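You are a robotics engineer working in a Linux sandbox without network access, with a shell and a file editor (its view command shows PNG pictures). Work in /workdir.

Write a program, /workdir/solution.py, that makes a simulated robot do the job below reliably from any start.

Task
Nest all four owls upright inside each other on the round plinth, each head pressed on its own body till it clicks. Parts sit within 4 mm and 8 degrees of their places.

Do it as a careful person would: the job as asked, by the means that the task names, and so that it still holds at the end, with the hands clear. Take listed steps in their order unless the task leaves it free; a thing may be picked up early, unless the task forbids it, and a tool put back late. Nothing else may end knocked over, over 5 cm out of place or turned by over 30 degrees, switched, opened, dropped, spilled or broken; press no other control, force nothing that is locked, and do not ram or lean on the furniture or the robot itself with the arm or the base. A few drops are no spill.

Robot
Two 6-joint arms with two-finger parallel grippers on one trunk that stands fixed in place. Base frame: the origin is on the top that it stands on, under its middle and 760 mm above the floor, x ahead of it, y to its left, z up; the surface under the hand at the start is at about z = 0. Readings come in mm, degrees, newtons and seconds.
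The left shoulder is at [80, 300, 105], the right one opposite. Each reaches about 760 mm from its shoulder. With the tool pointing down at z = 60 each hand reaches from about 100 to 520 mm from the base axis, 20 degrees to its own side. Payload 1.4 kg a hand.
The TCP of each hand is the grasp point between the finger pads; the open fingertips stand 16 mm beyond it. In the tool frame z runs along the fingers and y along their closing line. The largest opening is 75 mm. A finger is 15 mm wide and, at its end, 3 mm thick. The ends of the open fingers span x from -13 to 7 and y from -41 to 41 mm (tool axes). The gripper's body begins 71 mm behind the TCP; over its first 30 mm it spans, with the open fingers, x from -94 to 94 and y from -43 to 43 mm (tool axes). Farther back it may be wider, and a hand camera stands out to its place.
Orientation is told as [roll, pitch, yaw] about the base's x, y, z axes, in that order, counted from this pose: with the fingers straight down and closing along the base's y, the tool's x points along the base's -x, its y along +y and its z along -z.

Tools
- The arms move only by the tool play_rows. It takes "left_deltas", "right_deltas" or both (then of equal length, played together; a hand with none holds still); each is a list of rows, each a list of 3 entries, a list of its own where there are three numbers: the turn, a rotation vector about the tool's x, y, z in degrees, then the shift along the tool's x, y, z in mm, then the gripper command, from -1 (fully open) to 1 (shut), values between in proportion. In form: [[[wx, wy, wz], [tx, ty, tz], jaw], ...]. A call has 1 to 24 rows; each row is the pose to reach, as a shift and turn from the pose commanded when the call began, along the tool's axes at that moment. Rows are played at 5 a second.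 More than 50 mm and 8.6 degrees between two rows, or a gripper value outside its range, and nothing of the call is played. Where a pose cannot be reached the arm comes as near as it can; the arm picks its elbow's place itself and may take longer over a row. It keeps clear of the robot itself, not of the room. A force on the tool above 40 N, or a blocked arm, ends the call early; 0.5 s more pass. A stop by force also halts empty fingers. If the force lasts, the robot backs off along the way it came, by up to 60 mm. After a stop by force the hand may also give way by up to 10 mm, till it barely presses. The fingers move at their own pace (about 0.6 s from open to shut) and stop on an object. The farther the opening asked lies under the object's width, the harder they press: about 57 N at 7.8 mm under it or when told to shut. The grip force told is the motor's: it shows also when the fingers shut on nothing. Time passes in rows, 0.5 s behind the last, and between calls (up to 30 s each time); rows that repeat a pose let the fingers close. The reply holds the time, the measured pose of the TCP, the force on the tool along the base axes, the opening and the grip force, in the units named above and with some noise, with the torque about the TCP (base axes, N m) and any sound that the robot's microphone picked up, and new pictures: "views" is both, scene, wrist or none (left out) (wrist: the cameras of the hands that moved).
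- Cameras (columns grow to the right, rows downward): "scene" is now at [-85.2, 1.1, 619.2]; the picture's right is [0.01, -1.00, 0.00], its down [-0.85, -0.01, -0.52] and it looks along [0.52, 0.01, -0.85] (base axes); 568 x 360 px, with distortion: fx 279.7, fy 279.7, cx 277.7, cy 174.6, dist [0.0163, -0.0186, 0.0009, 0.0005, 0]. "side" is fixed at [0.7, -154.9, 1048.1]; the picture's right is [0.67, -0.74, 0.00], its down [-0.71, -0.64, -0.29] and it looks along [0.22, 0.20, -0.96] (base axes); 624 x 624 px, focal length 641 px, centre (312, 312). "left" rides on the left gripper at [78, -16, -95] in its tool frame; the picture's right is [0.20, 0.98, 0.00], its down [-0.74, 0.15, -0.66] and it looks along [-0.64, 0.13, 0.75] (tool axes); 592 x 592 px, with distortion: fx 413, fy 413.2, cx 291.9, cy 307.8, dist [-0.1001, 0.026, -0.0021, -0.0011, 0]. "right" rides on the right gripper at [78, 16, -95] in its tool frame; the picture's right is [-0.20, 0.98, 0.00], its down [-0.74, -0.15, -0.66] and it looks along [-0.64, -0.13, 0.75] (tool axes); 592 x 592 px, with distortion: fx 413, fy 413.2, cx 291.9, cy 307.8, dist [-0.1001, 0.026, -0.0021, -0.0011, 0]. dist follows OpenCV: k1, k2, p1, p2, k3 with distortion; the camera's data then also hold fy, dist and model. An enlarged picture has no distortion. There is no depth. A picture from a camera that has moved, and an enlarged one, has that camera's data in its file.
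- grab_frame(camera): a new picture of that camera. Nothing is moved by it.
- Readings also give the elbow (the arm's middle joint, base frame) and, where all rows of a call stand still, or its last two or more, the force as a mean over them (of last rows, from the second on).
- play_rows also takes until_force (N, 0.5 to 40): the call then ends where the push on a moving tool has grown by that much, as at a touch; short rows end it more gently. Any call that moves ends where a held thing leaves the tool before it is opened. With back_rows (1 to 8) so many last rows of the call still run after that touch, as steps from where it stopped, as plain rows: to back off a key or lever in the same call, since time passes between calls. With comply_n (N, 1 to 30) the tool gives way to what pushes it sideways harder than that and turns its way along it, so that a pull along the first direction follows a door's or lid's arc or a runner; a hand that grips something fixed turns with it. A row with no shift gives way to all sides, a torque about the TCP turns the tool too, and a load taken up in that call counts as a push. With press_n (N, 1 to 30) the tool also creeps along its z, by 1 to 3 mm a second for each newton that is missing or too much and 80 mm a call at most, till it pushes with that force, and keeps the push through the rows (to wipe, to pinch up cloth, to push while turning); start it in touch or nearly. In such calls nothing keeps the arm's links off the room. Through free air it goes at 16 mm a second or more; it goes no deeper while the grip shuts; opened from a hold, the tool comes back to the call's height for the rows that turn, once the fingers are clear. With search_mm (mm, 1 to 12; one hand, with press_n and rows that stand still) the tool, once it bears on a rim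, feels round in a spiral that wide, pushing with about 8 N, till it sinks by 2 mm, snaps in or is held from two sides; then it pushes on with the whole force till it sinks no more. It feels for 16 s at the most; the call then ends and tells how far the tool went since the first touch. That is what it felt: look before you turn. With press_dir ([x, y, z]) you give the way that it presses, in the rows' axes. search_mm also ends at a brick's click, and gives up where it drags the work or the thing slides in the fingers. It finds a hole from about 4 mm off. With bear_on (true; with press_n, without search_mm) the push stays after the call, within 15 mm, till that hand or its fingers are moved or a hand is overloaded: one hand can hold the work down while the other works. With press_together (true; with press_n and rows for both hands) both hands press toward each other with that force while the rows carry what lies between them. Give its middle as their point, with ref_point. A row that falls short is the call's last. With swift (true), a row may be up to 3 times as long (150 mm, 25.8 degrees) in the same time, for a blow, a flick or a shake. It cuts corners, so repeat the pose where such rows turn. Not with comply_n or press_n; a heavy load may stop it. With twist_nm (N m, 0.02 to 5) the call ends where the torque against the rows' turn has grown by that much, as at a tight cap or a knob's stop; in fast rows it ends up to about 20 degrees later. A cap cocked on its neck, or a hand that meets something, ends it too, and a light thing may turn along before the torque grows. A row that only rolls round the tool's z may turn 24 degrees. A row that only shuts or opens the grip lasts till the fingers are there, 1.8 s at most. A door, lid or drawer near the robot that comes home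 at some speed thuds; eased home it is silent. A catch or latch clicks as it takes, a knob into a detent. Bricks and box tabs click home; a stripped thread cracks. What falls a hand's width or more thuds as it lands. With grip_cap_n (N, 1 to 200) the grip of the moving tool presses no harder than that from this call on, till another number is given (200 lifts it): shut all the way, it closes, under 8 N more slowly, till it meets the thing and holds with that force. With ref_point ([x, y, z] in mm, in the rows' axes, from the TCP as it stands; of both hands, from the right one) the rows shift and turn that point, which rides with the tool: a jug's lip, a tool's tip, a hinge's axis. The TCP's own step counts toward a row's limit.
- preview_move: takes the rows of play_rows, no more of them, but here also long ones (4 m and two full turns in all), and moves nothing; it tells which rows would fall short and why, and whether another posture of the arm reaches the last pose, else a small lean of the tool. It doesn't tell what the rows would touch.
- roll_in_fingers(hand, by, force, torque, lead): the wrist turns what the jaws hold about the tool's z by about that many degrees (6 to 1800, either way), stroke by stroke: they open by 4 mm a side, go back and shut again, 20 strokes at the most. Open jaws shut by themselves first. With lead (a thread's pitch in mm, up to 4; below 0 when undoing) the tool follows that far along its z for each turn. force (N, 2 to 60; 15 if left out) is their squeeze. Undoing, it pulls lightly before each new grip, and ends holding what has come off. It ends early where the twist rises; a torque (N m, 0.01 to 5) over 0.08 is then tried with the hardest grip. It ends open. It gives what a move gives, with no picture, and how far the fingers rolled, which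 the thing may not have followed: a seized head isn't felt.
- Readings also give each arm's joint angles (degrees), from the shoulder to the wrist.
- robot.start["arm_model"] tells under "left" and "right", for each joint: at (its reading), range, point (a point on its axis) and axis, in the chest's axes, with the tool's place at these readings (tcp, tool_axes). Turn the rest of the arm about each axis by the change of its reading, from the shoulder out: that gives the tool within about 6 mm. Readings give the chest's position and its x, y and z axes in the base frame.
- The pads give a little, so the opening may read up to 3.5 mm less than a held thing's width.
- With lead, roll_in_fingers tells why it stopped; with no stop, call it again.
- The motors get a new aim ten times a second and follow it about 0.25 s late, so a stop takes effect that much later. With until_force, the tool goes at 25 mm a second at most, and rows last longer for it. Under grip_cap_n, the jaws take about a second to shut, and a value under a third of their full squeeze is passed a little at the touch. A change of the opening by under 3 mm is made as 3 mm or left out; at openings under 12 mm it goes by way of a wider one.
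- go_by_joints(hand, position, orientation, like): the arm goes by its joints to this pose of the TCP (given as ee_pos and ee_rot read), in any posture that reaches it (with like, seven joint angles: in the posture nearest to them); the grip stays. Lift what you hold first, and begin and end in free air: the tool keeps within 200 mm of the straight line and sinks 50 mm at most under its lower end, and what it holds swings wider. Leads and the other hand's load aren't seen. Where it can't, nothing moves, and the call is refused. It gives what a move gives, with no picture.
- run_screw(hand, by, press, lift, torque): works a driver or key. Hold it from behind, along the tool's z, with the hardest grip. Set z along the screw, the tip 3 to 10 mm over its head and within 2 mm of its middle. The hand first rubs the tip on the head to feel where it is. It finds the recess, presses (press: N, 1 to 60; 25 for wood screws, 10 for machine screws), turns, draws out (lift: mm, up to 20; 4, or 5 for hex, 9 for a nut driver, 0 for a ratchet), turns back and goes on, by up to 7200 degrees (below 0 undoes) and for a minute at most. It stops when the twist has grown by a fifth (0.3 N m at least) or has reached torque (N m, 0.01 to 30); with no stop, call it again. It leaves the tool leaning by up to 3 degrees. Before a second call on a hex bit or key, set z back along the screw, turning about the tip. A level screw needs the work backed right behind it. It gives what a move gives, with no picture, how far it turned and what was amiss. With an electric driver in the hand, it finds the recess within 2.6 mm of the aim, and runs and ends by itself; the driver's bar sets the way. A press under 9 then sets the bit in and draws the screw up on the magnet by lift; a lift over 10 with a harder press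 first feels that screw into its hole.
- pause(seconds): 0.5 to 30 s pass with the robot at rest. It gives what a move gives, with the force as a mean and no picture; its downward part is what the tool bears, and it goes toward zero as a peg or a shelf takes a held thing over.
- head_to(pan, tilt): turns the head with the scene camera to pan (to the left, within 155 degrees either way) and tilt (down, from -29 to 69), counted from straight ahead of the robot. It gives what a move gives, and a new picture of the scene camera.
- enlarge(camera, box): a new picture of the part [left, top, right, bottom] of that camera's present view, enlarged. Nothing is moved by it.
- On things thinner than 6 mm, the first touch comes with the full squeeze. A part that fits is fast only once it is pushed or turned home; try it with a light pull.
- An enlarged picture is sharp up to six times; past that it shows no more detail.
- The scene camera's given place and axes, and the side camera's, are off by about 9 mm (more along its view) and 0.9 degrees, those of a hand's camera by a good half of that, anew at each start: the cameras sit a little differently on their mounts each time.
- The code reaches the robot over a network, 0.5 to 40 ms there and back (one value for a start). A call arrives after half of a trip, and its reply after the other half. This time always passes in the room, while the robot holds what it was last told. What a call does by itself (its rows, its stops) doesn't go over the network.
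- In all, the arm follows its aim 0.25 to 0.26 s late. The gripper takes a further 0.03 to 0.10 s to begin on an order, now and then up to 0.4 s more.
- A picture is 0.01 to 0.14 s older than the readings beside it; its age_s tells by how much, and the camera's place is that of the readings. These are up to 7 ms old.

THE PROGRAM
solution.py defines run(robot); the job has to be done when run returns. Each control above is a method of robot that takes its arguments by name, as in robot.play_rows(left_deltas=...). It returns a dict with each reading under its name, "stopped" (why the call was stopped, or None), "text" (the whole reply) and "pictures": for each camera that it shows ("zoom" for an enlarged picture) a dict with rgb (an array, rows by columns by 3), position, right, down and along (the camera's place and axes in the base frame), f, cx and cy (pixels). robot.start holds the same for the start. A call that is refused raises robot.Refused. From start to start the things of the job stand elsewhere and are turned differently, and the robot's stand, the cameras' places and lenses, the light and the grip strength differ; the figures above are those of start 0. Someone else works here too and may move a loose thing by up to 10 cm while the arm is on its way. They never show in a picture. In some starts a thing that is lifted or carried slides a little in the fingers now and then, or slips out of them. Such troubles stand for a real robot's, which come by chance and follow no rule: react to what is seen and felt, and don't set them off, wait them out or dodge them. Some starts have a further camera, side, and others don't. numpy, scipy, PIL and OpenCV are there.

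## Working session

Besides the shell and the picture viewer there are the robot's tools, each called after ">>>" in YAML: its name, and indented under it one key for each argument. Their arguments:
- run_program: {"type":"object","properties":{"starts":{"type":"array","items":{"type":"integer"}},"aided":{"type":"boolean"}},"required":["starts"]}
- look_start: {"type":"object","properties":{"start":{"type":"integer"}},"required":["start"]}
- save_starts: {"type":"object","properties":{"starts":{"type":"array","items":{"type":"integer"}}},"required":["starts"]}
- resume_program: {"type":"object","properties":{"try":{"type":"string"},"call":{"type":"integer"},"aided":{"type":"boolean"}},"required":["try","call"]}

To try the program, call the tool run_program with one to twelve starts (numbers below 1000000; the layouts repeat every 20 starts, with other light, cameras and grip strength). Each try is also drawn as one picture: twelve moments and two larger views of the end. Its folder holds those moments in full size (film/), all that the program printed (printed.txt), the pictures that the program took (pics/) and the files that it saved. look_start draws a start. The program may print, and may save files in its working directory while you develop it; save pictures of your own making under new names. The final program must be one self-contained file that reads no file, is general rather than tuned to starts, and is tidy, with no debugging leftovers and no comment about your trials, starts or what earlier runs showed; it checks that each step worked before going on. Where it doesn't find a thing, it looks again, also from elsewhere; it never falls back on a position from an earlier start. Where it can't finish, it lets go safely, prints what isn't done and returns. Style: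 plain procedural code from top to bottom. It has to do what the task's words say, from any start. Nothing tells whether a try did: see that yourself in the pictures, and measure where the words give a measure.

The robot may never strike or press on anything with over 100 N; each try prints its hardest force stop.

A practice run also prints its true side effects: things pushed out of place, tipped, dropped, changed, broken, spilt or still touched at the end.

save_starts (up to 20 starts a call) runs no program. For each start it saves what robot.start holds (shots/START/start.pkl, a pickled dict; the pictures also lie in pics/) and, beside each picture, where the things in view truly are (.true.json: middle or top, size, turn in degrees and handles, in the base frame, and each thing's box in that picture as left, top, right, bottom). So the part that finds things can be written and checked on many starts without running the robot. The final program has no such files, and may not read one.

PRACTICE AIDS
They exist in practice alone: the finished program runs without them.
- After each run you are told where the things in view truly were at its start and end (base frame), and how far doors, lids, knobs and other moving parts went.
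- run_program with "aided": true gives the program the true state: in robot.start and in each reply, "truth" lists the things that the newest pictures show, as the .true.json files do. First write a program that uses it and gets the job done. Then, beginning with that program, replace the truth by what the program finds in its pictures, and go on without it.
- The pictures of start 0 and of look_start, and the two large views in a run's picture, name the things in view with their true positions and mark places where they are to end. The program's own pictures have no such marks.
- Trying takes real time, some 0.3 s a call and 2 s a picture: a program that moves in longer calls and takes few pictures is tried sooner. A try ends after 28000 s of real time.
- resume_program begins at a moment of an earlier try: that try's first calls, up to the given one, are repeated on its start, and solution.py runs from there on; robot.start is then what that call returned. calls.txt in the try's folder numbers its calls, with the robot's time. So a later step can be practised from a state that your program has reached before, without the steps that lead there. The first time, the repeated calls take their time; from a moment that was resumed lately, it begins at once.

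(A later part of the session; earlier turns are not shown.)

```bash
cd /workdir/dev; wc -l p*.py; cat p1_see.py
```

```text
  503 p1_see.py
  204 p2_arm.py
  233 p3_look.py
  303 p4_plan.py
  577 p5_job.py
   55 p9_debug.py
 1875 total
"""Nest the four owls on the plinth: bodies from the outside in, the baby, then heads from the inside out.

Lengths are in mm and angles in degrees. A part is a solid of revolution; where it lies is
told by its centre and its axis, which points from its foot to its top.
"""
from types import SimpleNamespace

import cv2
import numpy as np
from scipy.ndimage import maximum_filter1d, uniform_filter1d
from scipy.spatial.transform import Rotation

UP = np.array([0.0, 0.0, 1.0])
ROUND = np.linspace(0, 2 * np.pi, 96, endpoint=False)


class Trouble(Exception):
    """A step did not work out."""


class NestLost(Trouble):
    """The plinth and what stands on it don't show where they were."""


# ---------------------------------------------------------------- geometry

def dot(a, b):
    return np.sum(a * b, -1)


def length(vector):
    return np.linalg.norm(vector, axis=-1)


def unit(vector):
    return np.asarray(vector, float) / np.maximum(length(vector), 1e-12)[..., None]


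def turn(vector):
    """Rotation matrix of a rotation vector in radians."""
    return Rotation.from_rotvec(vector).as_matrix()


def turn_of(matrix):
    return Rotation.from_matrix(matrix).as_rotvec()


def angle(a, b):
    return np.degrees(np.arctan2(np.linalg.norm(np.cross(a, b)), np.dot(a, b)))


def swing(a, b):
    """The shortest rotation from direction a to direction b."""
    return turn(unit(np.cross(a, b)) * np.radians(angle(a, b)))


def square_to(vector, axis):
    return vector - dot(vector, axis)[..., None] * axis


def across(axis):
    first = unit(np.cross(axis, [1.0, 0, 0] if abs(axis[0]) < 0.8 else [0, 1.0, 0]))
    return first, np.cross(axis, first)


def spokes_of(axis):
    first, second = across(axis)
    return np.outer(np.cos(ROUND), first) + np.outer(np.sin(ROUND), second)


def axes_near(axis, spread):
    """Directions about 15 degrees apart, up to spread degrees from axis."""
    first, second = across(axis)
    found = [axis]
    for tilt in np.radians(np.arange(15, spread + 1, 15)):
        for way in np.linspace(0, 2 * np.pi, max(1, round(24 * np.sin(tilt))), endpoint=False):
            found.append(axis * np.cos(tilt) + (first * np.cos(way) + second * np.sin(way)) * np.sin(tilt))
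    return found


# ---------------------------------------------------------------- the parts

HIDDEN, PAINTED, MOUTH, CREASE = range(4)

# Weights of the two colour ratios, and the range over which a pixel comes to count as that paint.
PAINT = {'red': (1.0, -0.3, 0.17, 0.36), 'blue': (-0.6, -0.8, 0.28, 0.45), 'green': (-1.0, 0.55, 0.1, 0.28),
         'yellow': (-0.5, 1.0, 0.13, 0.33), 'brown': (1.0, -0.62, 0.04, 0.1)}


def make_part(name, colour, radius, height, seat, grip=None, steepest=None):
    """seat: height of its foot over the table once nested. grip: where it is pinched, from its foot.
    steepest: how far the tool may lean when it nests the part, for the hand's camera still to see the nest.

    The profile lists (radius, height) of the painted outside. A ring is a further edge: its kind,
    radius and height, and how its outside and its top must face a camera for it to show.
    """
    foot = [(0.73 * radius, 0), (0.92 * radius, 6), (radius, 14)]
    dome = [(radius * np.cos(a), height - 0.9 * radius * (1 - np.sin(a)))
            for a in np.radians([0, 12, 24, 36, 48, 60, 72, 82, 89])]
    kind, rim, rings = name.split()[-1], None, [(CREASE, 0.73 * radius, 0, (0.1, 1), -0.2)]
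    if kind == 'body':
        profile, rim = foot + [(radius, height - 4)], 3
        rings += [(PAINTED, radius, height - 4, (0.08, 1), 0.02), (MOUTH, radius - 4.15, height, (0.1, 1), 0.15),
                  (CREASE, radius - 4.1, height, (-1, -0.3), 0.15), (MOUTH, radius - 4.15, height, (-0.3, 0.1), 0.8),
                  (CREASE, radius, height - 4, (-0.2, 0.08), 0.8)]
    elif kind == 'head':
        profile, rim = [(radius, 0)] + dome, 0
        rings = [(PAINTED, radius, 0, (0.08, 1), -0.02), (MOUTH, radius - 2, 0, (-1, 1), -0.15),
                 (CREASE, radius, 0, (-1, 0.08), -0.8)]
    elif kind == 'plinth':
        profile = [(radius, 0), (radius, 6.3), (radius - 0.6, 8), (33, height)]
        rings = [(CREASE, 33, height, (-1, 1), 0.1), (CREASE, 27.1, height, (-1, 1), 0.1),
                 (CREASE, 22.8, 13, (-1, -0.2), 0.1), (CREASE, 35, 13, (0, 1), 0.1)]
    else:
        profile = foot + dome
    return SimpleNamespace(name=name, kind=kind, colour=colour, radius=radius, height=height, seat=seat,
                           grip=grip, steepest=steepest, profile=np.array(profile, float), rim=rim, rings=rings)


PLINTH = make_part('plinth', 'brown', 48, 18, 0)
ORDER = [make_part('large body', 'red', 29, 48, 13, 34, 44),
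         make_part('medium body', 'blue', 23.5, 40, 17, 29, 44),
         make_part('small body', 'green', 18, 32, 21, 22, 52),
         make_part('baby', 'yellow', 12.5, 44, 25, 27, 57),
         make_part('small head', 'green', 18, 34, 49, 15, 34),
         make_part('medium head', 'blue', 23.5, 44, 53, 18, 34),
         make_part('large head', 'red', 29, 54, 57, 21, 26)]
LARGE_BODY, LARGE_HEAD = ORDER[0], ORDER[-1]
LARGE_OWL = make_part('large owl', 'red', 29, 98, 13)


def posed(part, centre, axis, match=0.0):
    return SimpleNamespace(part=part, centre=np.array(centre, float), axis=unit(axis), match=match)


def best_of(things):
    return max(things, key=lambda thing: thing.match)


def point_of(thing, level):
    """The point on the thing's axis that lies level mm over its foot."""
    return thing.centre + thing.axis * (level - thing.part.height / 2)


def moved(thing, position, axes):
    """A thing given in the tool's axes, in the base frame."""
    return posed(thing.part, position + axes @ thing.centre, axes @ thing.axis, thing.match)


def relative(thing, position, axes):
    return posed(thing.part, axes.T @ (thing.centre - position), axes.T @ thing.axis, thing.match)


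def nested(part, base):
    """Where a part belongs, given where the plinth or a nested part is."""
    return posed(part, point_of(base, part.seat + part.height / 2 - base.part.seat), base.axis, base.match)


def surface_of(thing):
    profile = thing.part.profile
    rings = profile[:, 0, None, None] * spokes_of(thing.axis) + profile[:, 1, None, None] * thing.axis
    return point_of(thing, 0) + rings.reshape(-1, 3)


# ---------------------------------------------------------------- pictures

def chroma(rgb, table):
    """Log brightness and two log colour ratios, counted from the colour of the table."""
    red, green, blue = np.moveaxis(np.log(rgb + 6), -1, 0)
    return np.stack([green, red - green - table[0], green - blue - table[1]], -1).astype(np.float32)


def table_colour(picture):
    light, first, second = np.moveaxis(chroma(cv2.blur(picture['rgb'].astype(np.float32), (3, 3)), (0, 0)), 2, 0)
    wood = (first > 0.02) & (first < 0.3) & (second > 0.16) & (second < 0.45) & (light > 4.3)
    return (np.median(first[wood]), np.median(second[wood])) if wood.sum() > 2000 else (0.17, 0.28)


def make_view(picture, table):
    """A picture without distortion, with its camera.

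    'free' marks the pixels that nothing is known to hide; what lies in 'bodies' shows through their mouths only.
    """
    rgb = np.ascontiguousarray(picture['rgb'])
    focal = np.array([picture['f'], picture.get('fy', picture['f'])], float)
    middle = np.array([picture['cx'], picture['cy']], float) - 0.5
    if picture.get('dist') is not None:
        matrix = np.array([[focal[0], 0, middle[0]], [0, focal[1], middle[1]], [0, 0, 1]])
        rgb = cv2.undistort(rgb, matrix, np.array(picture['dist'], float))
    rgb = cv2.GaussianBlur(rgb.astype(np.float32), (0, 0), 0.8)
    left, _, right = np.linalg.svd(np.array([picture['right'], picture['down'], picture['along']], float))
    return SimpleNamespace(rgb=rgb, image=chroma(rgb, table), table=table, focal=focal, middle=middle,
                           position=np.array(picture['position'], float), axes=left @ right,
                           free=np.ones(rgb.shape[:2], np.uint8), bodies=[])


def paint_share(image, colour):
    first, second, low, high = PAINT[colour]
    share = np.clip((first * image[..., 1] + second * image[..., 2] - low) / (high - low), 0, 1)
    if colour == 'yellow':
        share *= np.clip((image[..., 1] + 0.2) / 0.1, 0, 1)
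    if colour == 'brown':
        share *= np.clip((0.36 - image[..., 1] + 0.3 * image[..., 2]) / 0.1, 0, 1)
    return share


def project(view, points):
    local = (points - view.position) @ view.axes.T
    return local[..., :2] / np.maximum(local[..., 2:], 1.0) * view.focal + view.middle


def ray(view, pixel):
    return unit(np.append((pixel - view.middle) / view.focal, 1.0) @ view.axes)


def scale_at(view, point):
    """Pixels per mm."""
    return view.focal[0] / max((point - view.position) @ view.axes[2], 30)


def sample(image, pixels):
    pixels = pixels.astype(np.float32)
    return cv2.remap(image, pixels[..., 0], pixels[..., 1], cv2.INTER_LINEAR, borderMode=cv2.BORDER_REPLICATE)


def in_sight(view, pixels):
    height, width = view.free.shape
    inside = (pixels > 4).all(-1) & (pixels < [width - 5, height - 5]).all(-1)
    index = np.where(inside[..., None], pixels, 0).astype(int)
    return inside & (view.free[index[..., 1], index[..., 0]] > 0)


def unhidden(view, points):
    shows = in_sight(view, project(view, points))
    for body in view.bodies:
        rim, sight = point_of(body, body.part.height), view.position - points
        depth = (rim - points) @ body.axis
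        crossing = points + sight * (depth / np.maximum(sight @ body.axis, 1e-6))[:, None]
        shows &= (depth < 0) | (np.linalg.norm(crossing - rim, axis=1) < body.part.radius - 5.3)
    return shows


def polygon(view, points):
    return cv2.convexHull(project(view, points).astype(np.float32))[:, 0]


def behind(view, *solids):
    """The view with what these convex solids hide taken out."""
    free = view.free.copy()
    for points in solids:
        corners = np.round(polygon(view, points)).astype(np.int32)
        cv2.fillConvexPoly(free, corners, 0)
        cv2.polylines(free, [corners], True, 0, 5)
    return SimpleNamespace(**{**vars(view), 'free': free})


# ---------------------------------------------------------------- fitting a shape to a picture

def outline(view, solid, count):
    """Evenly spaced points on a solid's outline, their outward normals, and the corners they lie between."""
    flat = project(view, solid)
    order = cv2.convexHull(flat.astype(np.float32), returnPoints=False)[:, 0]
    order = np.append(order, order[0])
    steps = np.diff(flat[order], axis=0)
    lengths = np.linalg.norm(steps, axis=1) + 1e-9
    run = np.append(0, np.cumsum(lengths))
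    at = (np.arange(count) + 0.5) / count * run[-1]
    k = np.searchsorted(run, at) - 1
    share = ((at - run[k]) / lengths[k])[:, None]
    normals = np.stack([steps[k, 1], -steps[k, 0]], 1) / lengths[k, None]
    normals *= np.sign(np.sum(normals * (flat[order[k]] - flat[order].mean(0)), 1))[:, None]
    points = solid[order[k]] * (1 - share) + solid[order[k + 1]] * share
    return points, normals, np.stack([order[k], order[k + 1]], 1)


def ring_normals(view, ring):
    flat = project(view, ring)
    along = np.roll(flat, -1, 0) - np.roll(flat, 1, 0)
    normals = np.stack([along[:, 1], -along[:, 0]], 1) / (np.linalg.norm(along, axis=1)[:, None] + 1e-9)
    return normals * np.sign(np.sum(normals * (flat - flat.mean(0)), 1))[:, None]


def mouth_shows(view, thing):
    if thing.part.rim is None:
        return False
    rim = point_of(thing, thing.part.profile[thing.part.rim, 1])
    return (view.position - rim) @ (rim - thing.centre) > 0


def edges_of(view, thing):
    """Points on the edges that should show, their normals in the picture, and their kinds."""
    points, normals, corners = outline(view, surface_of(thing), 120)
    kinds = np.full(len(points), PAINTED)
    if mouth_shows(view, thing):
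        kinds[(corners // len(ROUND) == thing.part.rim).all(1)] = HIDDEN
    found = [(points, normals, kinds)]
    spokes = spokes_of(thing.axis)
    for kind, radius, level, (least, most), upward in thing.part.rings:
        ring = point_of(thing, level) + radius * spokes
        sight = view.position - ring
        sight /= np.linalg.norm(sight, axis=1)[:, None]
        facing = np.sum(sight * spokes, 1)
        shows = (facing > least) & (facing < most) & (sight @ thing.axis * np.sign(upward) > abs(upward))
        found.append((ring, ring_normals(view, ring) * (-1 if kind == PAINTED else 1), np.where(shows, kind, HIDDEN)))
    points, normals, kinds = (np.concatenate(column) for column in zip(*found))
    return points[kinds != HIDDEN], normals[kinds != HIDDEN], kinds[kinds != HIDDEN]


def seek_edges(view, colour, points, normals, kinds, reach, scale):
    """How many mm along each normal the picture's edge lies, within reach, and how clear it is."""
    pixels = project(view, points)
    pace = max(1.0, reach * scale / 16)
    narrow, deep = int(np.clip(round(scale / pace), 2, 8)), max(round(4 * scale / pace), 4)
    half = int(np.ceil(reach * scale / pace)) + 1
    steps = np.arange(-half - deep, half + narrow + 6) * pace
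    grid = pixels[:, None] + steps[None, :, None] * normals[:, None]
    sideways = np.stack([-normals[:, 1], normals[:, 0]], 1)[:, None]
    colours = sum(sample(view.rgb, grid + shift * sideways) for shift in (-3, -1.5, 0, 1.5, 3)) / 5
    lines = chroma(colours, view.table)
    slope = np.gradient(lines, axis=1)
    slope -= uniform_filter1d(slope, 11, axis=1)
    sharp = np.sqrt(slope ** 2 @ [1, 3, 3])
    paint = paint_share(lines, colour)
    inside = np.roll(maximum_filter1d(paint, deep, axis=1), deep // 2 + 1, 1)
    outside = np.roll(uniform_filter1d(paint, narrow, axis=1), -narrow // 2 - 2, 1)
    score = np.select([kinds[:, None] == PAINTED, kinds[:, None] == MOUTH],
                      [np.sqrt(sharp) * (0.25 + 0.75 * inside) * (1 - 0.9 * outside),
                       np.sqrt(np.maximum(slope[..., 0] * (1 - outside), 0))], np.sqrt(sharp))
    steep = np.linalg.norm(np.gradient(colours, axis=1), axis=2)
    score *= (steep >= np.roll(steep, 1, 1)) & (steep >= np.roll(steep, -1, 1)) & (np.abs(steps) <= half * pace)
    best = np.maximum(np.argmax(score / (1 + 0.5 * (steps / (reach * scale)) ** 2), 1), 1)
    rows = np.arange(len(best))
    before, peak, after = (steep[rows, best + k] for k in (-1, 0, 1))
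    between = np.clip(0.5 * (before - after) / np.minimum(before - 2 * peak + after, -1e-9), -0.5, 0.5)
    clear = np.clip((score[rows, best] - 0.06) / 0.08, 0, 1) * unhidden(view, points)
    return (steps[best] + pace * between) / scale, clear


def edge_gradient(view, points, normals, scale):
    """How far each edge moves along its normal when its point moves in space."""
    local = (points - view.position) @ view.axes.T
    flat = normals * view.focal
    gradient = np.column_stack([flat, -np.sum(flat * local[:, :2], 1) / local[:, 2]])
    return gradient / local[:, 2:] @ view.axes / scale


def robust_step(gradients, misses, weights, widths, damping):
    step = np.zeros(gradients.shape[1])
    for width in widths:
        weighted = gradients.T * (weights / (1 + ((misses - gradients @ step) / width) ** 2) ** 2)
        step = np.linalg.solve(weighted @ gradients + damping * np.eye(len(step)), weighted @ misses)
    return step


def fit(view, thing, reaches=(5, 5, 3, 3, 2, 2, 1.2, 1.2, 1, 1), freedom=5):
    """Move the thing till its edges lie on the picture's. 'match' is the share of them that do.

    With a freedom of 2 it only slides sideways, with 3 also along its axis, with 5 it tilts too.
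    """
    for reach in reaches:
        scale = scale_at(view, thing.centre)
        if not 40 < (thing.centre - view.position) @ view.axes[2] < 2000:
            return posed(thing.part, thing.centre, thing.axis)
        points, normals, kinds = edges_of(view, thing)
        if len(points) < 20:
            return posed(thing.part, thing.centre, thing.axis)
        misses, clear = seek_edges(view, thing.part.colour, points, normals, kinds, reach, scale)
        shifts = edge_gradient(view, points, normals, scale)
        slides = np.array([*across(thing.axis), thing.axis])
        tilts = slides[:2] / 25
        gradients = np.column_stack([shifts @ slides.T, np.cross(points - thing.centre, shifts) @ tilts.T])
        gradients[:, freedom:] = 0
        widths = np.maximum(reach / np.array([2, 4, 8, 8]), 0.4 / scale)
        step = robust_step(gradients, misses, clear, widths, 0.003 * reach ** 2)
        agree = clear * (np.abs(misses - gradients @ step) < max(0.3, 0.9 / scale))
        match = agree.sum() / max(unhidden(view, points).sum(), (0.4 if freedom == 5 else 0.2) * len(points))
        thing = posed(thing.part, thing.centre + step[:3] @ slides, turn(step[3:] @ tilts) @ thing.axis, match)
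    return thing


def guesses(view, thing, slack, spread):
    """Rough poses near the thing's, by how well its painted area covers the picture's paint; best first."""
    part, scale, pixel = thing.part, scale_at(view, thing.centre), project(view, thing.centre)
    size = int(part.height / 2 + 0.75 * part.radius + 12)
    steps = np.arange(-size - slack, size + slack + 1)
    grid = pixel + np.stack(np.meshgrid(steps, steps), -1) * scale
    free = in_sight(view, grid).astype(np.float32)
    paint = sample(cv2.GaussianBlur(paint_share(view.image, part.colour), (0, 0), 0.4 * scale), grid)
    if part.kind != 'body':
        faces = np.zeros_like(paint)
        for contour in cv2.findContours(np.uint8(paint > 0.5), cv2.RETR_EXTERNAL, cv2.CHAIN_APPROX_SIMPLE)[0]:
            cv2.fillConvexPoly(faces, cv2.convexHull(contour), 0.7)
        paint = np.maximum(paint, faces)
    paint *= free
    found = []
    for axis in axes_near(thing.axis, spread):
        trial = posed(part, thing.centre, axis)
        surface, area = surface_of(trial), np.zeros((2 * size + 1, 2 * size + 1), np.float32)
        cv2.fillConvexPoly(area, np.int32((polygon(view, surface) - pixel) / scale + size + 0.5), 1)
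        around = cv2.dilate(area, np.ones((11, 11)))
        if mouth_shows(view, trial):
            rim = surface.reshape(-1, len(ROUND), 3)[part.rim]
            cv2.fillConvexPoly(area, np.int32((polygon(view, rim) - pixel) / scale + size + 0.5), 0)
        expected = np.maximum(cv2.matchTemplate(free, area, cv2.TM_CCORR), 0.6 * area.sum())
        stray = cv2.matchTemplate(paint, around - area, cv2.TM_CCORR)
        _, cover, _, at = cv2.minMaxLoc(cv2.matchTemplate(paint, area, cv2.TM_CCORR) / (expected + stray + 100))
        sight = ray(view, pixel + (np.array(at) - slack) * scale)
        centre = view.position + sight * view.focal[0] / scale / (sight @ view.axes[2])
        found.append(posed(part, centre, swing(thing.centre - view.position, sight) @ axis, cover))
    return sorted(found, key=lambda guess: -guess.match)


def mouth_scores(view, points, radius):
    """How much each point looks like the middle of a mouth that faces the camera: a light lip round a dark inside."""
    sight, light = unit(points - view.position), np.ascontiguousarray(view.image[..., 0])
    first = unit(np.cross(sight, view.axes[1]))
    rises = []
    for way in ROUND[::8]:
        spoke = first * np.cos(way) + np.cross(sight, first) * np.sin(way)
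        inside, *lip = (sample(light, project(view, points + (radius - inward) * spoke)) for inward in (8, 4, 2, 0))
        rises.append(np.max(lip, 0) - inside)
    return np.sort(rises, 0)[:4].mean(0) * in_sight(view, project(view, points))


def mouth_way(thing):
    return thing.axis if thing.part.kind == 'body' else -thing.axis


def facing(view, part, rim):
    """The part with the middle of its mouth at rim, turned to the camera."""
    way = unit(view.position - rim)
    return posed(part, rim - way * part.height / 2, way if part.kind == 'body' else -way)


def facing_guesses(view, thing, slack):
    """The likeliest poses, at a few distances, of a part that shows the camera its mouth and so none of its paint."""
    sight, steps = thing.centre - view.position, np.arange(-slack, slack + 1, 1.5)
    grid = np.stack(np.meshgrid(steps, steps), -1) @ across(unit(sight)) - unit(sight) * thing.part.height / 2
    layers = [thing.centre + share * sight + grid for share in (-0.06, -0.03, 0, 0.03)]
    return [facing(view, thing.part, rims.reshape(-1, 3)[np.argmax(mouth_scores(view, rims, thing.part.radius))])
            for rims in layers]


def locate(view, thing, slack, spread=0):
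    """The best fit within slack mm and spread degrees of where the thing is thought to be."""
    starts = []
    for guess in guesses(view, thing, slack, spread):
        if len(starts) < (3 if spread < 60 else 8) and all(angle(guess.axis, other.axis) > 20 for other in starts):
            starts.append(guess)
            if guess.match < 0.25:
                break
    if thing.part.rim is not None and angle(mouth_way(thing), view.position - thing.centre) < spread + 15:
        starts += facing_guesses(view, thing, slack)
    rough = sorted((fit(view, guess, (8, 5, 5, 3, 2)) for guess in starts), key=lambda seen: -seen.match)
    return best_of(fit(view, seen) for seen in rough[:3])


def search(view, thing, slack, spread=0):
    """Like locate, but also nearer to the camera and farther off, till the fit is good."""
    best = posed(thing.part, thing.centre, thing.axis)
    for depth in (0, -12, 12, -24, 24, -36, 36):
        if abs(depth) <= slack and best.match < 0.7:
            guess = posed(thing.part, thing.centre + depth * unit(thing.centre - view.position), thing.axis)
            best = best_of([best, locate(view, guess, slack, spread)])
    return best


def finger_corners(opening, side):
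    """The last 28 mm of a finger in the tool's axes; the first four corners are its tip."""
    corners = []
    for z, back, gap, thick_front, thick_back in ((16, -4.95, -0.09, 2.66, 2.66), (-12, -29.3, 0.62, 6.96, 6.0)):
        for x, thick in ((7, thick_front), (back, thick_back)):
            corners += [[x, side * (opening / 2 + gap), z], [x, side * (opening / 2 + gap + thick), z]]
    return np.array(corners, float)


def camera_shift(view, position, axes, opening):
    """How far a hand's camera truly sits from its given place, in the tool's axes, by where the fingers show."""
    contrast = view.image[..., 0] + 2 * view.image[..., 2]
    scale = scale_at(view, position)
    shift = None
    for _ in range(5):
        fingers = [position + finger_corners(opening, side) @ axes.T - (0 if shift is None else shift)
                   for side in (-1, 1)]
        points, normals, corners = (np.concatenate(column) for column in zip(*(outline(view, f, 70) for f in fingers)))
        points, normals = points[(corners < 4).any(1)], normals[(corners < 4).any(1)]
        if shift is None:
            steps = np.arange(-22.5, 23, 1.5)
            shifts = np.stack(np.meshgrid(steps, steps, steps), -1).reshape(-1, 3)
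            pixels = project(view, points[None] - shifts[:, None])
            rise = sample(contrast, pixels + normals * scale) - sample(contrast, pixels - normals * scale)
            shift = shifts[np.argmax(np.clip(rise, -0.5, 0.5).mean(1))]
            continue
        steps = np.arange(-1.5 * scale, 1.5 * scale, 0.5)
        lines = sample(contrast, project(view, points)[:, None] + steps[None, :, None] * normals[:, None])
        rise = np.maximum(np.gradient(lines, axis=1), 0) ** 4 + 1e-12
        misses = (rise * steps).sum(1) / rise.sum(1) / scale
        gradients = edge_gradient(view, points, normals, scale)
        step = robust_step(gradients, misses, 1.0, (1, 0.5, 0.3, 0.3), 1e-3)
        shift = shift - step
    return axes.T @ shift, np.mean(np.abs(misses - gradients @ step) < 0.3)
```

```bash
cd /workdir/dev; cat p2_arm.py
```

```text
# ---------------------------------------------------------------- the arms

SIDE = {'left': 1.0, 'right': -1.0}
POINTING_DOWN = np.diag([-1.0, 1.0, -1.0])
ARM_BASE = np.array([60.0, -300.0, 105.0])
UPPER_ARM, FOREARM, FOREARM_BEND = 264.0, 252.2, np.radians(13.76)
LOWEST = np.array([-120, -88, 2, -88, 2, -118])
HIGHEST = np.array([150, 118, 175, 88, 178, 118])
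STICKS = np.array([0.2, 0.55, 0.45, 0.28, 0.22, 0.28])      # degrees of lead at which a joint begins to move
STIFFNESS = np.array([80, 80, 80, 10, 10, 10]) * 1000.0     # N mm per radian


def mirror_of(hand):
    """The left arm is the mirror image of the right one."""
    return np.array([1.0, -SIDE[hand], 1.0])


def heading_of(radians):
    return np.stack([np.cos(radians), np.sin(radians), 0 * radians], -1)


def joint_angles(hand, position, axes):
    """The six joint angles for a pose of the tool, or for many; NaN where the arm is too short."""
    x, z = axes[..., 0] * mirror_of(hand), axes[..., 2] * mirror_of(hand)
    wrist = position * mirror_of(hand) - 44.0 * x - 166.3 * z - ARM_BASE
    q1 = np.arctan2(wrist[..., 1], wrist[..., 0])
    out, normal = heading_of(q1), heading_of(q1 + np.pi / 2)
    link = unit(square_to(z, normal))
    far, high = dot(wrist - 74.0 * link, out) - 20.0, dot(wrist - 74.0 * link, UP)
    cosine = (far ** 2 + high ** 2 - UPPER_ARM ** 2 - FOREARM ** 2) / (2 * UPPER_ARM * FOREARM)
    bend = np.arccos(np.where(np.abs(cosine) <= 1, cosine, np.nan))
    q2 = np.arctan2(far, high) - np.arctan2(FOREARM * np.sin(bend), UPPER_ARM + FOREARM * np.cos(bend))
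    q3 = bend + FOREARM_BEND
    q4 = np.pi - np.arctan2(dot(link, out), -link[..., 2]) - q2 - q3
    q5 = np.pi / 2 - np.arcsin(np.clip(dot(z, normal), -1, 1))
    back = np.cross(normal, link)
    return np.degrees(np.stack([q1, q2, q3, q4, q5, np.arctan2(dot(x, np.cross(z, back)), dot(x, back))], -1))


def tool_pose(hand, angles):
    q1, q2, q3, q4, q5, q6 = np.radians(angles)
    link = turn([0, 0, q1]) @ turn([0, q2 + q3 + q4 - np.pi, 0])
    axes = link @ turn([np.pi / 2 - q5, 0, 0]) @ turn([0, 0, -q6]) @ POINTING_DOWN
    fore = q2 + q3 - FOREARM_BEND
    wrist = turn([0, 0, q1]) @ [20 + UPPER_ARM * np.sin(q2) + FOREARM * np.sin(fore), 0,
                                UPPER_ARM * np.cos(q2) + FOREARM * np.cos(fore)]
    position = ARM_BASE + wrist - 74.0 * link[:, 2] + axes @ [44.0, 0, 166.3]
    return position * mirror_of(hand), axes * np.outer(mirror_of(hand), mirror_of(hand))


def leeway(angles):
    """Degrees left to the nearest joint limit."""
    return np.nan_to_num(np.minimum(angles - LOWEST, HIGHEST - angles).min(-1), nan=-999)


def reach_for(hand, position, axes):
    angles = joint_angles(hand, position, axes)
    if leeway(angles) < 0:
        raise Trouble('a pose is out of reach')
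    return angles


def jacobian(hand, angles, point):
    """How a point that rides with the tool moves, in mm for a degree of each joint."""
    def place(at):
        position, axes = tool_pose(hand, at)
        return position + axes @ point
    return np.array([place(angles + step) - place(angles - step) for step in np.eye(6) * 0.5]).T


def pose(cell, hand):
    axes = Rotation.from_euler('xyz', cell.read[hand + '_ee_rot'], degrees=True).as_matrix() @ POINTING_DOWN
    return np.array(cell.read[hand + '_ee_pos'], float), axes


def joints(cell, hand):
    """The joint angles as read, refined by the tool's pose, which is told more finely."""
    told = np.delete(np.array(cell.read[hand + '_joint angles'], float), 2)
    fine = joint_angles(hand, *pose(cell, hand))
    return fine if np.abs(fine - told).max() < 1 else told


def opening(cell, hand):
    return cell.read[hand + '_opening']


def blocked(cell, hand):
    return length(cell.read[hand + '_wrist_force']) > 11


def rows_for(cell, hand, path):
    position, axes = tool_pose(hand, cell.aim[hand])
    jaw = float(np.clip(1 - cell.width[hand] / 37.5, -1, 1))
    return [[np.degrees(turn_of(axes.T @ turned)).tolist(), (axes.T @ (place - position)).tolist(), jaw]
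            for place, turned in (tool_pose(hand, angles) for angles in path)]


def play(cell, hand, path, **options):
    """Play joint angles as rows. cell.aim keeps the angles last commanded."""
    for first in range(0, len(path), 24):
        piece = path[first:first + 24]
        cell.read = cell.robot.play_rows(**{hand + '_deltas': rows_for(cell, hand, piece)}, **options)
        cell.aim[hand] = piece[-1]
        cell.clicked |= any(sound in str(cell.read.get('heard')) for sound in ('snap', 'click'))
        if cell.read['stopped'] or 'out of reach' in cell.read['text']:
            cell.aim[hand] = joints(cell, hand)
            raise Trouble('the %s arm stopped: %s' % (hand, cell.read['stopped'] or 'out of reach'))


def can_pass(cell, hand, path):
    """Whether the arm can pass through these angles without meeting the robot."""
    some = path[::-1][::len(path) // 24 + 1][::-1]
    reply = cell.robot.preview_move(**{hand + '_deltas': rows_for(cell, hand, some)})
    trace('preview', reply['text'][:110]) if 'every row is in reach' not in reply['text'].lower() else None  #D
    return 'every row is in reach' in reply['text'].lower()


def row_count(start, end, pace):
    turned = np.degrees(np.linalg.norm(turn_of(start[1].T @ end[1])))
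    return int(max(1, np.ceil(np.linalg.norm(end[0] - start[0]) / pace), np.ceil(turned / 8)))


def joint_path(hand, first, last, pace=40):
    count = row_count(tool_pose(hand, first), tool_pose(hand, last), pace)
    while True:
        path = [first + (last - first) * k / count for k in range(count + 1)]
        poses = [tool_pose(hand, angles) for angles in path]
        if all(row_count(a, b, pace) == 1 for a, b in zip(poses, poses[1:])):
            return path[1:]
        count += 1


def go_joints(cell, hand, angles, pace=40):
    play(cell, hand, joint_path(hand, cell.aim[hand], angles, pace))


def go_straight(cell, hand, position, axes, pace=20):
    start = tool_pose(hand, cell.aim[hand])
    count, spin = row_count(start, (position, axes), pace), turn_of(start[1].T @ axes)
    play(cell, hand, [reach_for(hand, start[0] + (position - start[0]) * k / count, start[1] @ turn(spin * k / count))
                      for k in range(1, count + 1)])


def set_fingers(cell, hand, width, **options):
    cell.width[hand] = width
    play(cell, hand, [cell.aim[hand]], **options)


def ease(cell, hand):
    """Stop pushing: aim at where the arm is."""
    now = joints(cell, hand)
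    go_joints(cell, hand, now + np.clip(cell.aim[hand] - now, -STICKS, STICKS) / 2)


def settle(cell, hand, position, axes, within):
    """Go to a pose, then lead each joint by what its friction holds back."""
    go_straight(cell, hand, position, axes)
    goal = cell.aim[hand]
    for _ in range(3):
        miss = goal - joints(cell, hand)
        if length(position - pose(cell, hand)[0]) < within or np.abs(miss).max() > 4 or blocked(cell, hand):
            break
        go_joints(cell, hand, np.clip(cell.aim[hand] + miss, goal - 1.5, goal + 1.5))


def steer(cell, hand, point, target, within, tries=10):
    """Bring a point of the tool onto a target with the shoulder and two wrist joints; the others stay stuck."""
    used = [1, 3, 4]
    lead, before = np.array([0.55, 0.33, 0.28]), None
    for _ in range(tries):
        position, axes = pose(cell, hand)
        miss, now = target - position - axes @ point, joints(cell, hand)
        levers = jacobian(hand, now, point)[:, used]
        if np.linalg.norm(miss[:2]) < within and abs(miss[2]) < 1.8:
            break
        if abs(miss[2]) < 1.8:
            wanted = np.append(0, np.linalg.solve(levers[:2, 1:], miss[:2]))
        else:
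            wanted = np.linalg.solve(levers, miss)
        way = np.sign(wanted) * (np.abs(wanted) * np.linalg.norm(levers, axis=0) > 0.7 * within)
        if not way.any() or np.abs(wanted).max() > 15:
            break
        if before is not None:
            stuck = (way != 0) & (way == before[0]) & (np.abs(wanted) > 0.6 * np.abs(before[1]))
            lead = np.where(stuck, np.minimum(lead + 0.12, 1.2), np.where(way * before[0] < 0, 0.8 * lead, lead))
        aim = now + 0.4 * np.clip(cell.aim[hand] - now, -0.7, 0.7)
        aim[used] = np.where(way != 0, now[used] + wanted + way * lead, aim[used])
        go_joints(cell, hand, aim, pace=8)
        before = way, wanted
        if blocked(cell, hand):
            trace('BLOCKED', cell.read[hand + '_wrist_force'])  #D
            ease(cell, hand)
            break
    position, axes = pose(cell, hand)
    return target - position - axes @ point


def lower_by_shoulder(cell, hand, point, depth):
    """Lower a point of the tool by one joint alone, so that the friction of the others cannot throw it aside."""
    now = joints(cell, hand)
    now[1] += depth / -jacobian(hand, now, point)[2, 1] + np.sign(depth) * STICKS[1]
    go_joints(cell, hand, now, pace=6)
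```

```bash
cd /workdir/dev; cat p3_look.py
```

```text
# ---------------------------------------------------------------- looking

BARE, FLAT, NEAR_CLUTTER, CLUTTER = range(4)
RESTING = {'body': [(0, 100), (168, 180)], 'baby': [(0, 8), (82, 100)], 'head': [(0, 18), (78, 180)]}     # tilts


def begin(robot):
    """The state of the job, with each hand's camera measured against its fingers."""
    cell = SimpleNamespace(robot=robot, read=robot.start, aim={}, width={}, cameras={}, head_error=np.zeros(3),
                           plinth=None, nest_lost=True, obstacles=[], in_nest=[], play={}, parked=set(),
                           ground=None, holding=None, clicked=False, tried=[],
                           faults=(Trouble, robot.Refused, ValueError, cv2.error))
    for hand in SIDE:
        cell.aim[hand], cell.width[hand] = joints(cell, hand), 75
        cell.cameras[hand] = mounted_camera(cell, hand, robot.start['pictures'][hand])
    return cell


def mounted_camera(cell, hand, picture):
    position, axes = pose(cell, hand)
    camera = make_view(picture, table_colour(picture))
    shift, camera.match = camera_shift(camera, position, axes, opening(cell, hand))
    camera.position, camera.axes = axes.T @ (camera.position - position) + shift, camera.axes @ axes
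    trace('camera', hand, shift, camera.match)  #D
    return camera


def look(cell, name, points=None, margin=0):
    """A camera's whole view, or an enlarged one of what lies within margin mm of the points."""
    camera = SimpleNamespace(**vars(cell.cameras[name]))
    if name in SIDE:
        position, axes = pose(cell, name)
        camera.position, camera.axes = position + axes @ camera.position, camera.axes @ axes.T
    if points is None:
        picture = cell.robot.grab_frame(camera=name)['pictures'][name]
    else:
        pixels = project(camera, np.array(points))
        wide = margin * np.array([[scale_at(camera, point)] for point in points])
        size = np.array(camera.free.shape[::-1])
        low = np.clip((pixels - wide).min(0), 0, size - 50)
        high = np.clip((pixels + wide).max(0), low + 50, size)
        picture = cell.robot.enlarge(camera=name, box=[int(edge) for edge in (*low, *high)])['pictures']['zoom']
    view = make_view(picture, camera.table)
    view.position, view.axes = camera.position, camera.axes
    return view


def correct_head(cell, shift):
    """A hand's camera shows a thing off by shift from the head's: all that the head has shown is off so."""
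    cell.head_error = cell.head_error + shift * [1, 1, 0]
    cell.cameras['scene'].position = cell.cameras['scene'].position + shift * [1, 1, 0]
    for thing in cell.obstacles + [cell.plinth]:
        thing.centre = thing.centre + shift


def at_level(view, sight, level):
    return view.position + sight * (level - view.position[2]) / min(sight[2], -0.05)


def patches(view, colour):
    """Points at about a part's height behind the patches of a colour that have about a part's size."""
    mask = cv2.morphologyEx(np.uint8(paint_share(view.image, colour) > 0.5), cv2.MORPH_CLOSE, np.ones((5, 5)))
    _, _, boxes, middles = cv2.connectedComponentsWithStats(mask & view.free)
    found = []
    for box, middle in sorted(zip(boxes[1:], middles[1:]), key=lambda patch: -patch[0][4]):
        point = at_level(view, ray(view, middle), 25)
        scale = scale_at(view, point)
        if (box[4] > 70 * scale ** 2 and box[2:4].max() < 150 * scale and -20 < point[0] < 560 and abs(point[1]) < 600
                and all(np.linalg.norm(point - other) > 22 for other in found)):
            found.append(point)
    return found


def mouths(view, part):
    """Rough poses of the part where something like its mouth faces the camera."""
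    rims = np.stack(np.meshgrid(np.arange(0, 540, 3.0), np.arange(-570, 571, 3.0), [part.height]), -1)[:, :, 0]
    scores, found = mouth_scores(view, rims, part.radius), []
    while scores.max() > 0.25 and len(found) < 4:
        rim = rims.reshape(-1, 3)[np.argmax(scores)]
        scores[length(rims - rim) < 25] = 0
        found.append(fit(view, facing(view, part, rim)))
    return [thing for thing in found if thing.match > 0.5]


def on_paper(view, thing):
    """Whether the thing is only a picture on the leaflet."""
    steps = np.column_stack([np.cos(ROUND), np.sin(ROUND)]) * scale_at(view, thing.centre)
    ring = project(view, thing.centre) + steps[None] * (thing.part.radius + np.array([14, 30]))[:, None, None]
    around = sample(view.image, ring)
    return np.mean((around[..., 2] < -0.08) & (around[..., 0] > 4.9), axis=1).max() > 0.6


def merit(thing):
    """How well a loose thing fits its picture, less how unlikely it is to rest at its tilt."""
    tilt = angle(thing.axis, UP)
    off = min(max(least - tilt, tilt - most, 0) for least, most in RESTING[thing.part.kind])
    return thing.match - min(0.015 * off, 0.2) - 0.06 * (tilt > 120)


def likeliest(view, thing):
    """An outline tells neither one end from the other nor whether a thing leans to the camera or away: try all."""
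    sight = unit(thing.centre - view.position)
    mirrored = thing.axis - 2 * dot(thing.axis, sight) * sight
    return max([thing] + [fit(view, posed(thing.part, thing.centre, axis), (5, 3, 3, 2, 2, 1.2, 1.2, 1))
                          for axis in (mirrored, -mirrored, -thing.axis)], key=merit)


def recognise(view, part, point, slack):
    """The part, whichever way it lies, near a point."""
    seen = locate(view, posed(part, point, UP), slack, 0 if part is PLINTH else 30)
    if part is PLINTH:
        return seen
    if seen.match < 0.75 or angle(seen.axis, UP) > 9:
        seen = max(seen, locate(view, posed(part, point, UP), slack, 180), locate(view, posed(part, point, -UP), slack),
                   key=merit)
    return likeliest(view, seen)


def on_table(view, thing):
    """The thing moved along the line of sight till it lies on the table, which tells distance better than size."""
    level = thing.centre[2] - surface_of(thing)[:, 2].min() + (0 if thing.part is PLINTH else 4)
    return posed(thing.part, at_level(view, unit(thing.centre - view.position), level), thing.axis, thing.match)


def nest_solids(cell):
    return [nested(part, cell.plinth) for part in cell.in_nest]


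def off_nest(cell, point):
    return not cell.in_nest or np.linalg.norm((point - cell.plinth.centre)[:2]) > 45


def identify(cell, view, part, point):
    """The part, if something of its shape and size lies on the table at this point."""
    seen = recognise(view, part, point, 25)
    placed = on_table(view, seen)
    far = np.linalg.norm(seen.centre - view.position) / np.linalg.norm(placed.centre - view.position)
    trace_seen(view, 'spot far %.2f paper %d' % (far, on_paper(view, placed)), seen, quiet=True)  #D
    if seen.match < 0.45 or abs(far - 1) > 0.15 or on_paper(view, placed) or not off_nest(cell, placed.centre):
        return None
    return placed


def clear_of_nest(cell, view):
    return behind(view, *(surface_of(thing) for thing in nest_solids(cell)))


def pick_out(cell, part, name, places, least):
    """Which of the places holds the part, with at least this merit. A body must not look more like its owl's head."""
    rival = next((other for other in ORDER if other.colour == part.colour and other.kind == 'head' != part.kind), None)
    found = []
    for point in places:
        view = clear_of_nest(cell, look(cell, name, [point], 58))
        thing = identify(cell, view, part, point)
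        if thing:
            lead = merit(thing) - (merit(recognise(view, rival, point, 25)) if rival else 0)
            trace('   lead', lead)  #D
            if lead > 0.15 and merit(thing) > 0.75:
                return thing
            found.append((lead, thing))
    needed = 0.1 if len(found) < 2 else -0.1
    return max([(needed, None)] + [pair for pair in found if merit(pair[1]) > least], key=lambda pair: pair[0])[1]


def find_plinth(cell, view, point):
    """The plinth, with whatever stands on it, if it is what lies at this point."""
    if not cell.in_nest:
        return identify(cell, view, PLINTH, point)
    body = search(view, posed(LARGE_BODY, at_level(view, unit(point - view.position), 37), UP), 30)
    body.centre = at_level(view, unit(body.centre - view.position), 37)
    seen = fit(behind(view, surface_of(body)), nested(PLINTH, posed(LARGE_BODY, body.centre, UP)), freedom=2)
    return seen if min(body.match, seen.match) > 0.4 and not on_paper(view, seen) else None


def map_ground(cell, things):
    """What the head's picture shows at each pixel: bare table, something flat like a board, or clutter and its edge."""
    view = cell.cameras['scene']
    image = cv2.medianBlur(view.image, 5)
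    wooden = np.abs(image[..., 1:]).max(-1) < 0.13
    ground = np.where(wooden, np.where(image[..., 0] < np.median(image[..., 0][wooden]) - 0.22, FLAT, BARE), CLUTTER)
    robot = [np.array([[x, y, 0.0] for x in (-40, 125) for y in (-700, 700)])]
    robot += [ARM_BASE * mirror_of(hand) + 20 * UP + 55 * HEADINGS for hand in SIDE]
    known = behind(view, *robot, *(surface_of(thing) for thing in things)).free == 0
    ground = np.uint8(np.where(known, np.minimum(ground, FLAT), ground))
    near = cv2.dilate(cv2.erode(ground, np.ones((9, 9))), np.ones((29, 29))) == CLUTTER
    return np.maximum(cv2.dilate(ground, np.ones((5, 5))), NEAR_CLUTTER * near)


def ground_behind(cell, points):
    pixels = np.clip(project(cell.cameras['scene'], points), 0, np.array(cell.ground.shape[::-1]) - 1).astype(int)
    return cell.ground[pixels[..., 1], pixels[..., 0]]


def loose_things(cell, view):
    """Rough poses of all that looks like a part that is not yet nested, each with the point where it shows."""
    loose, found = [part for part in ORDER if part not in cell.in_nest], []
    for colour in dict.fromkeys(part.colour for part in loose):
        for point in (point for point in patches(view, colour) if off_nest(cell, point)):
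            rough = best_of(locate(view, posed(part, point, UP), 22) for part in loose if part.colour == colour)
            found.append((on_table(view, rough), point))
    for part in (part for part in loose if part.rim is not None):
        things = (on_table(view, rough) for rough in mouths(view, part))
        found += [(thing, thing.centre) for thing in things if off_nest(cell, thing.centre)]
    return found


def survey(cell, part, name, least):
    """Look over the table with a camera. Notes the plinth and what is in the way, and returns the part."""
    areas = [[[x, middle + y, 20.0] for x in (60, 500) for y in (-190, 190)] for middle in (-330, 0, 330)]
    tiles = [look(cell, name)] if name in SIDE else [look(cell, name, area, 20) for area in areas]
    if cell.nest_lost:
        plinths = [find_plinth(cell, tile, point) for tile in tiles for point in patches(tile, 'brown')[:4]]
        if any(plinths):
            centre = best_of(filter(None, plinths)).centre
            cell.plinth, cell.nest_lost = posed(PLINTH, [*centre[:2], PLINTH.height / 2], UP), False
    if cell.plinth is None:
        return None
    cell.plinth.centre[2] = PLINTH.height / 2
    found = [pair for tile in tiles for pair in loose_things(cell, clear_of_nest(cell, tile))]
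    obstacles, places = [rough for rough, _ in found if rough.match > 0.3], []
    for rough, point in sorted(found, key=lambda pair: length(pair[1] - cell.plinth.centre)):
        if rough.part.colour == part.colour and all(length(point - other) > 15 for other in places):
            places.append(point)
    thing = pick_out(cell, part, name, places[:8], least)
    if thing:
        cell.obstacles = [other for other in obstacles + cell.obstacles * (name in SIDE)
                          if length(other.centre - thing.centre) > part.radius + 5]
        trace_things([thing, cell.plinth])  #D
    if name == 'scene':
        cell.ground = map_ground(cell, obstacles + nest_solids(cell) + [cell.plinth] + [thing] * bool(thing))
    return thing
```

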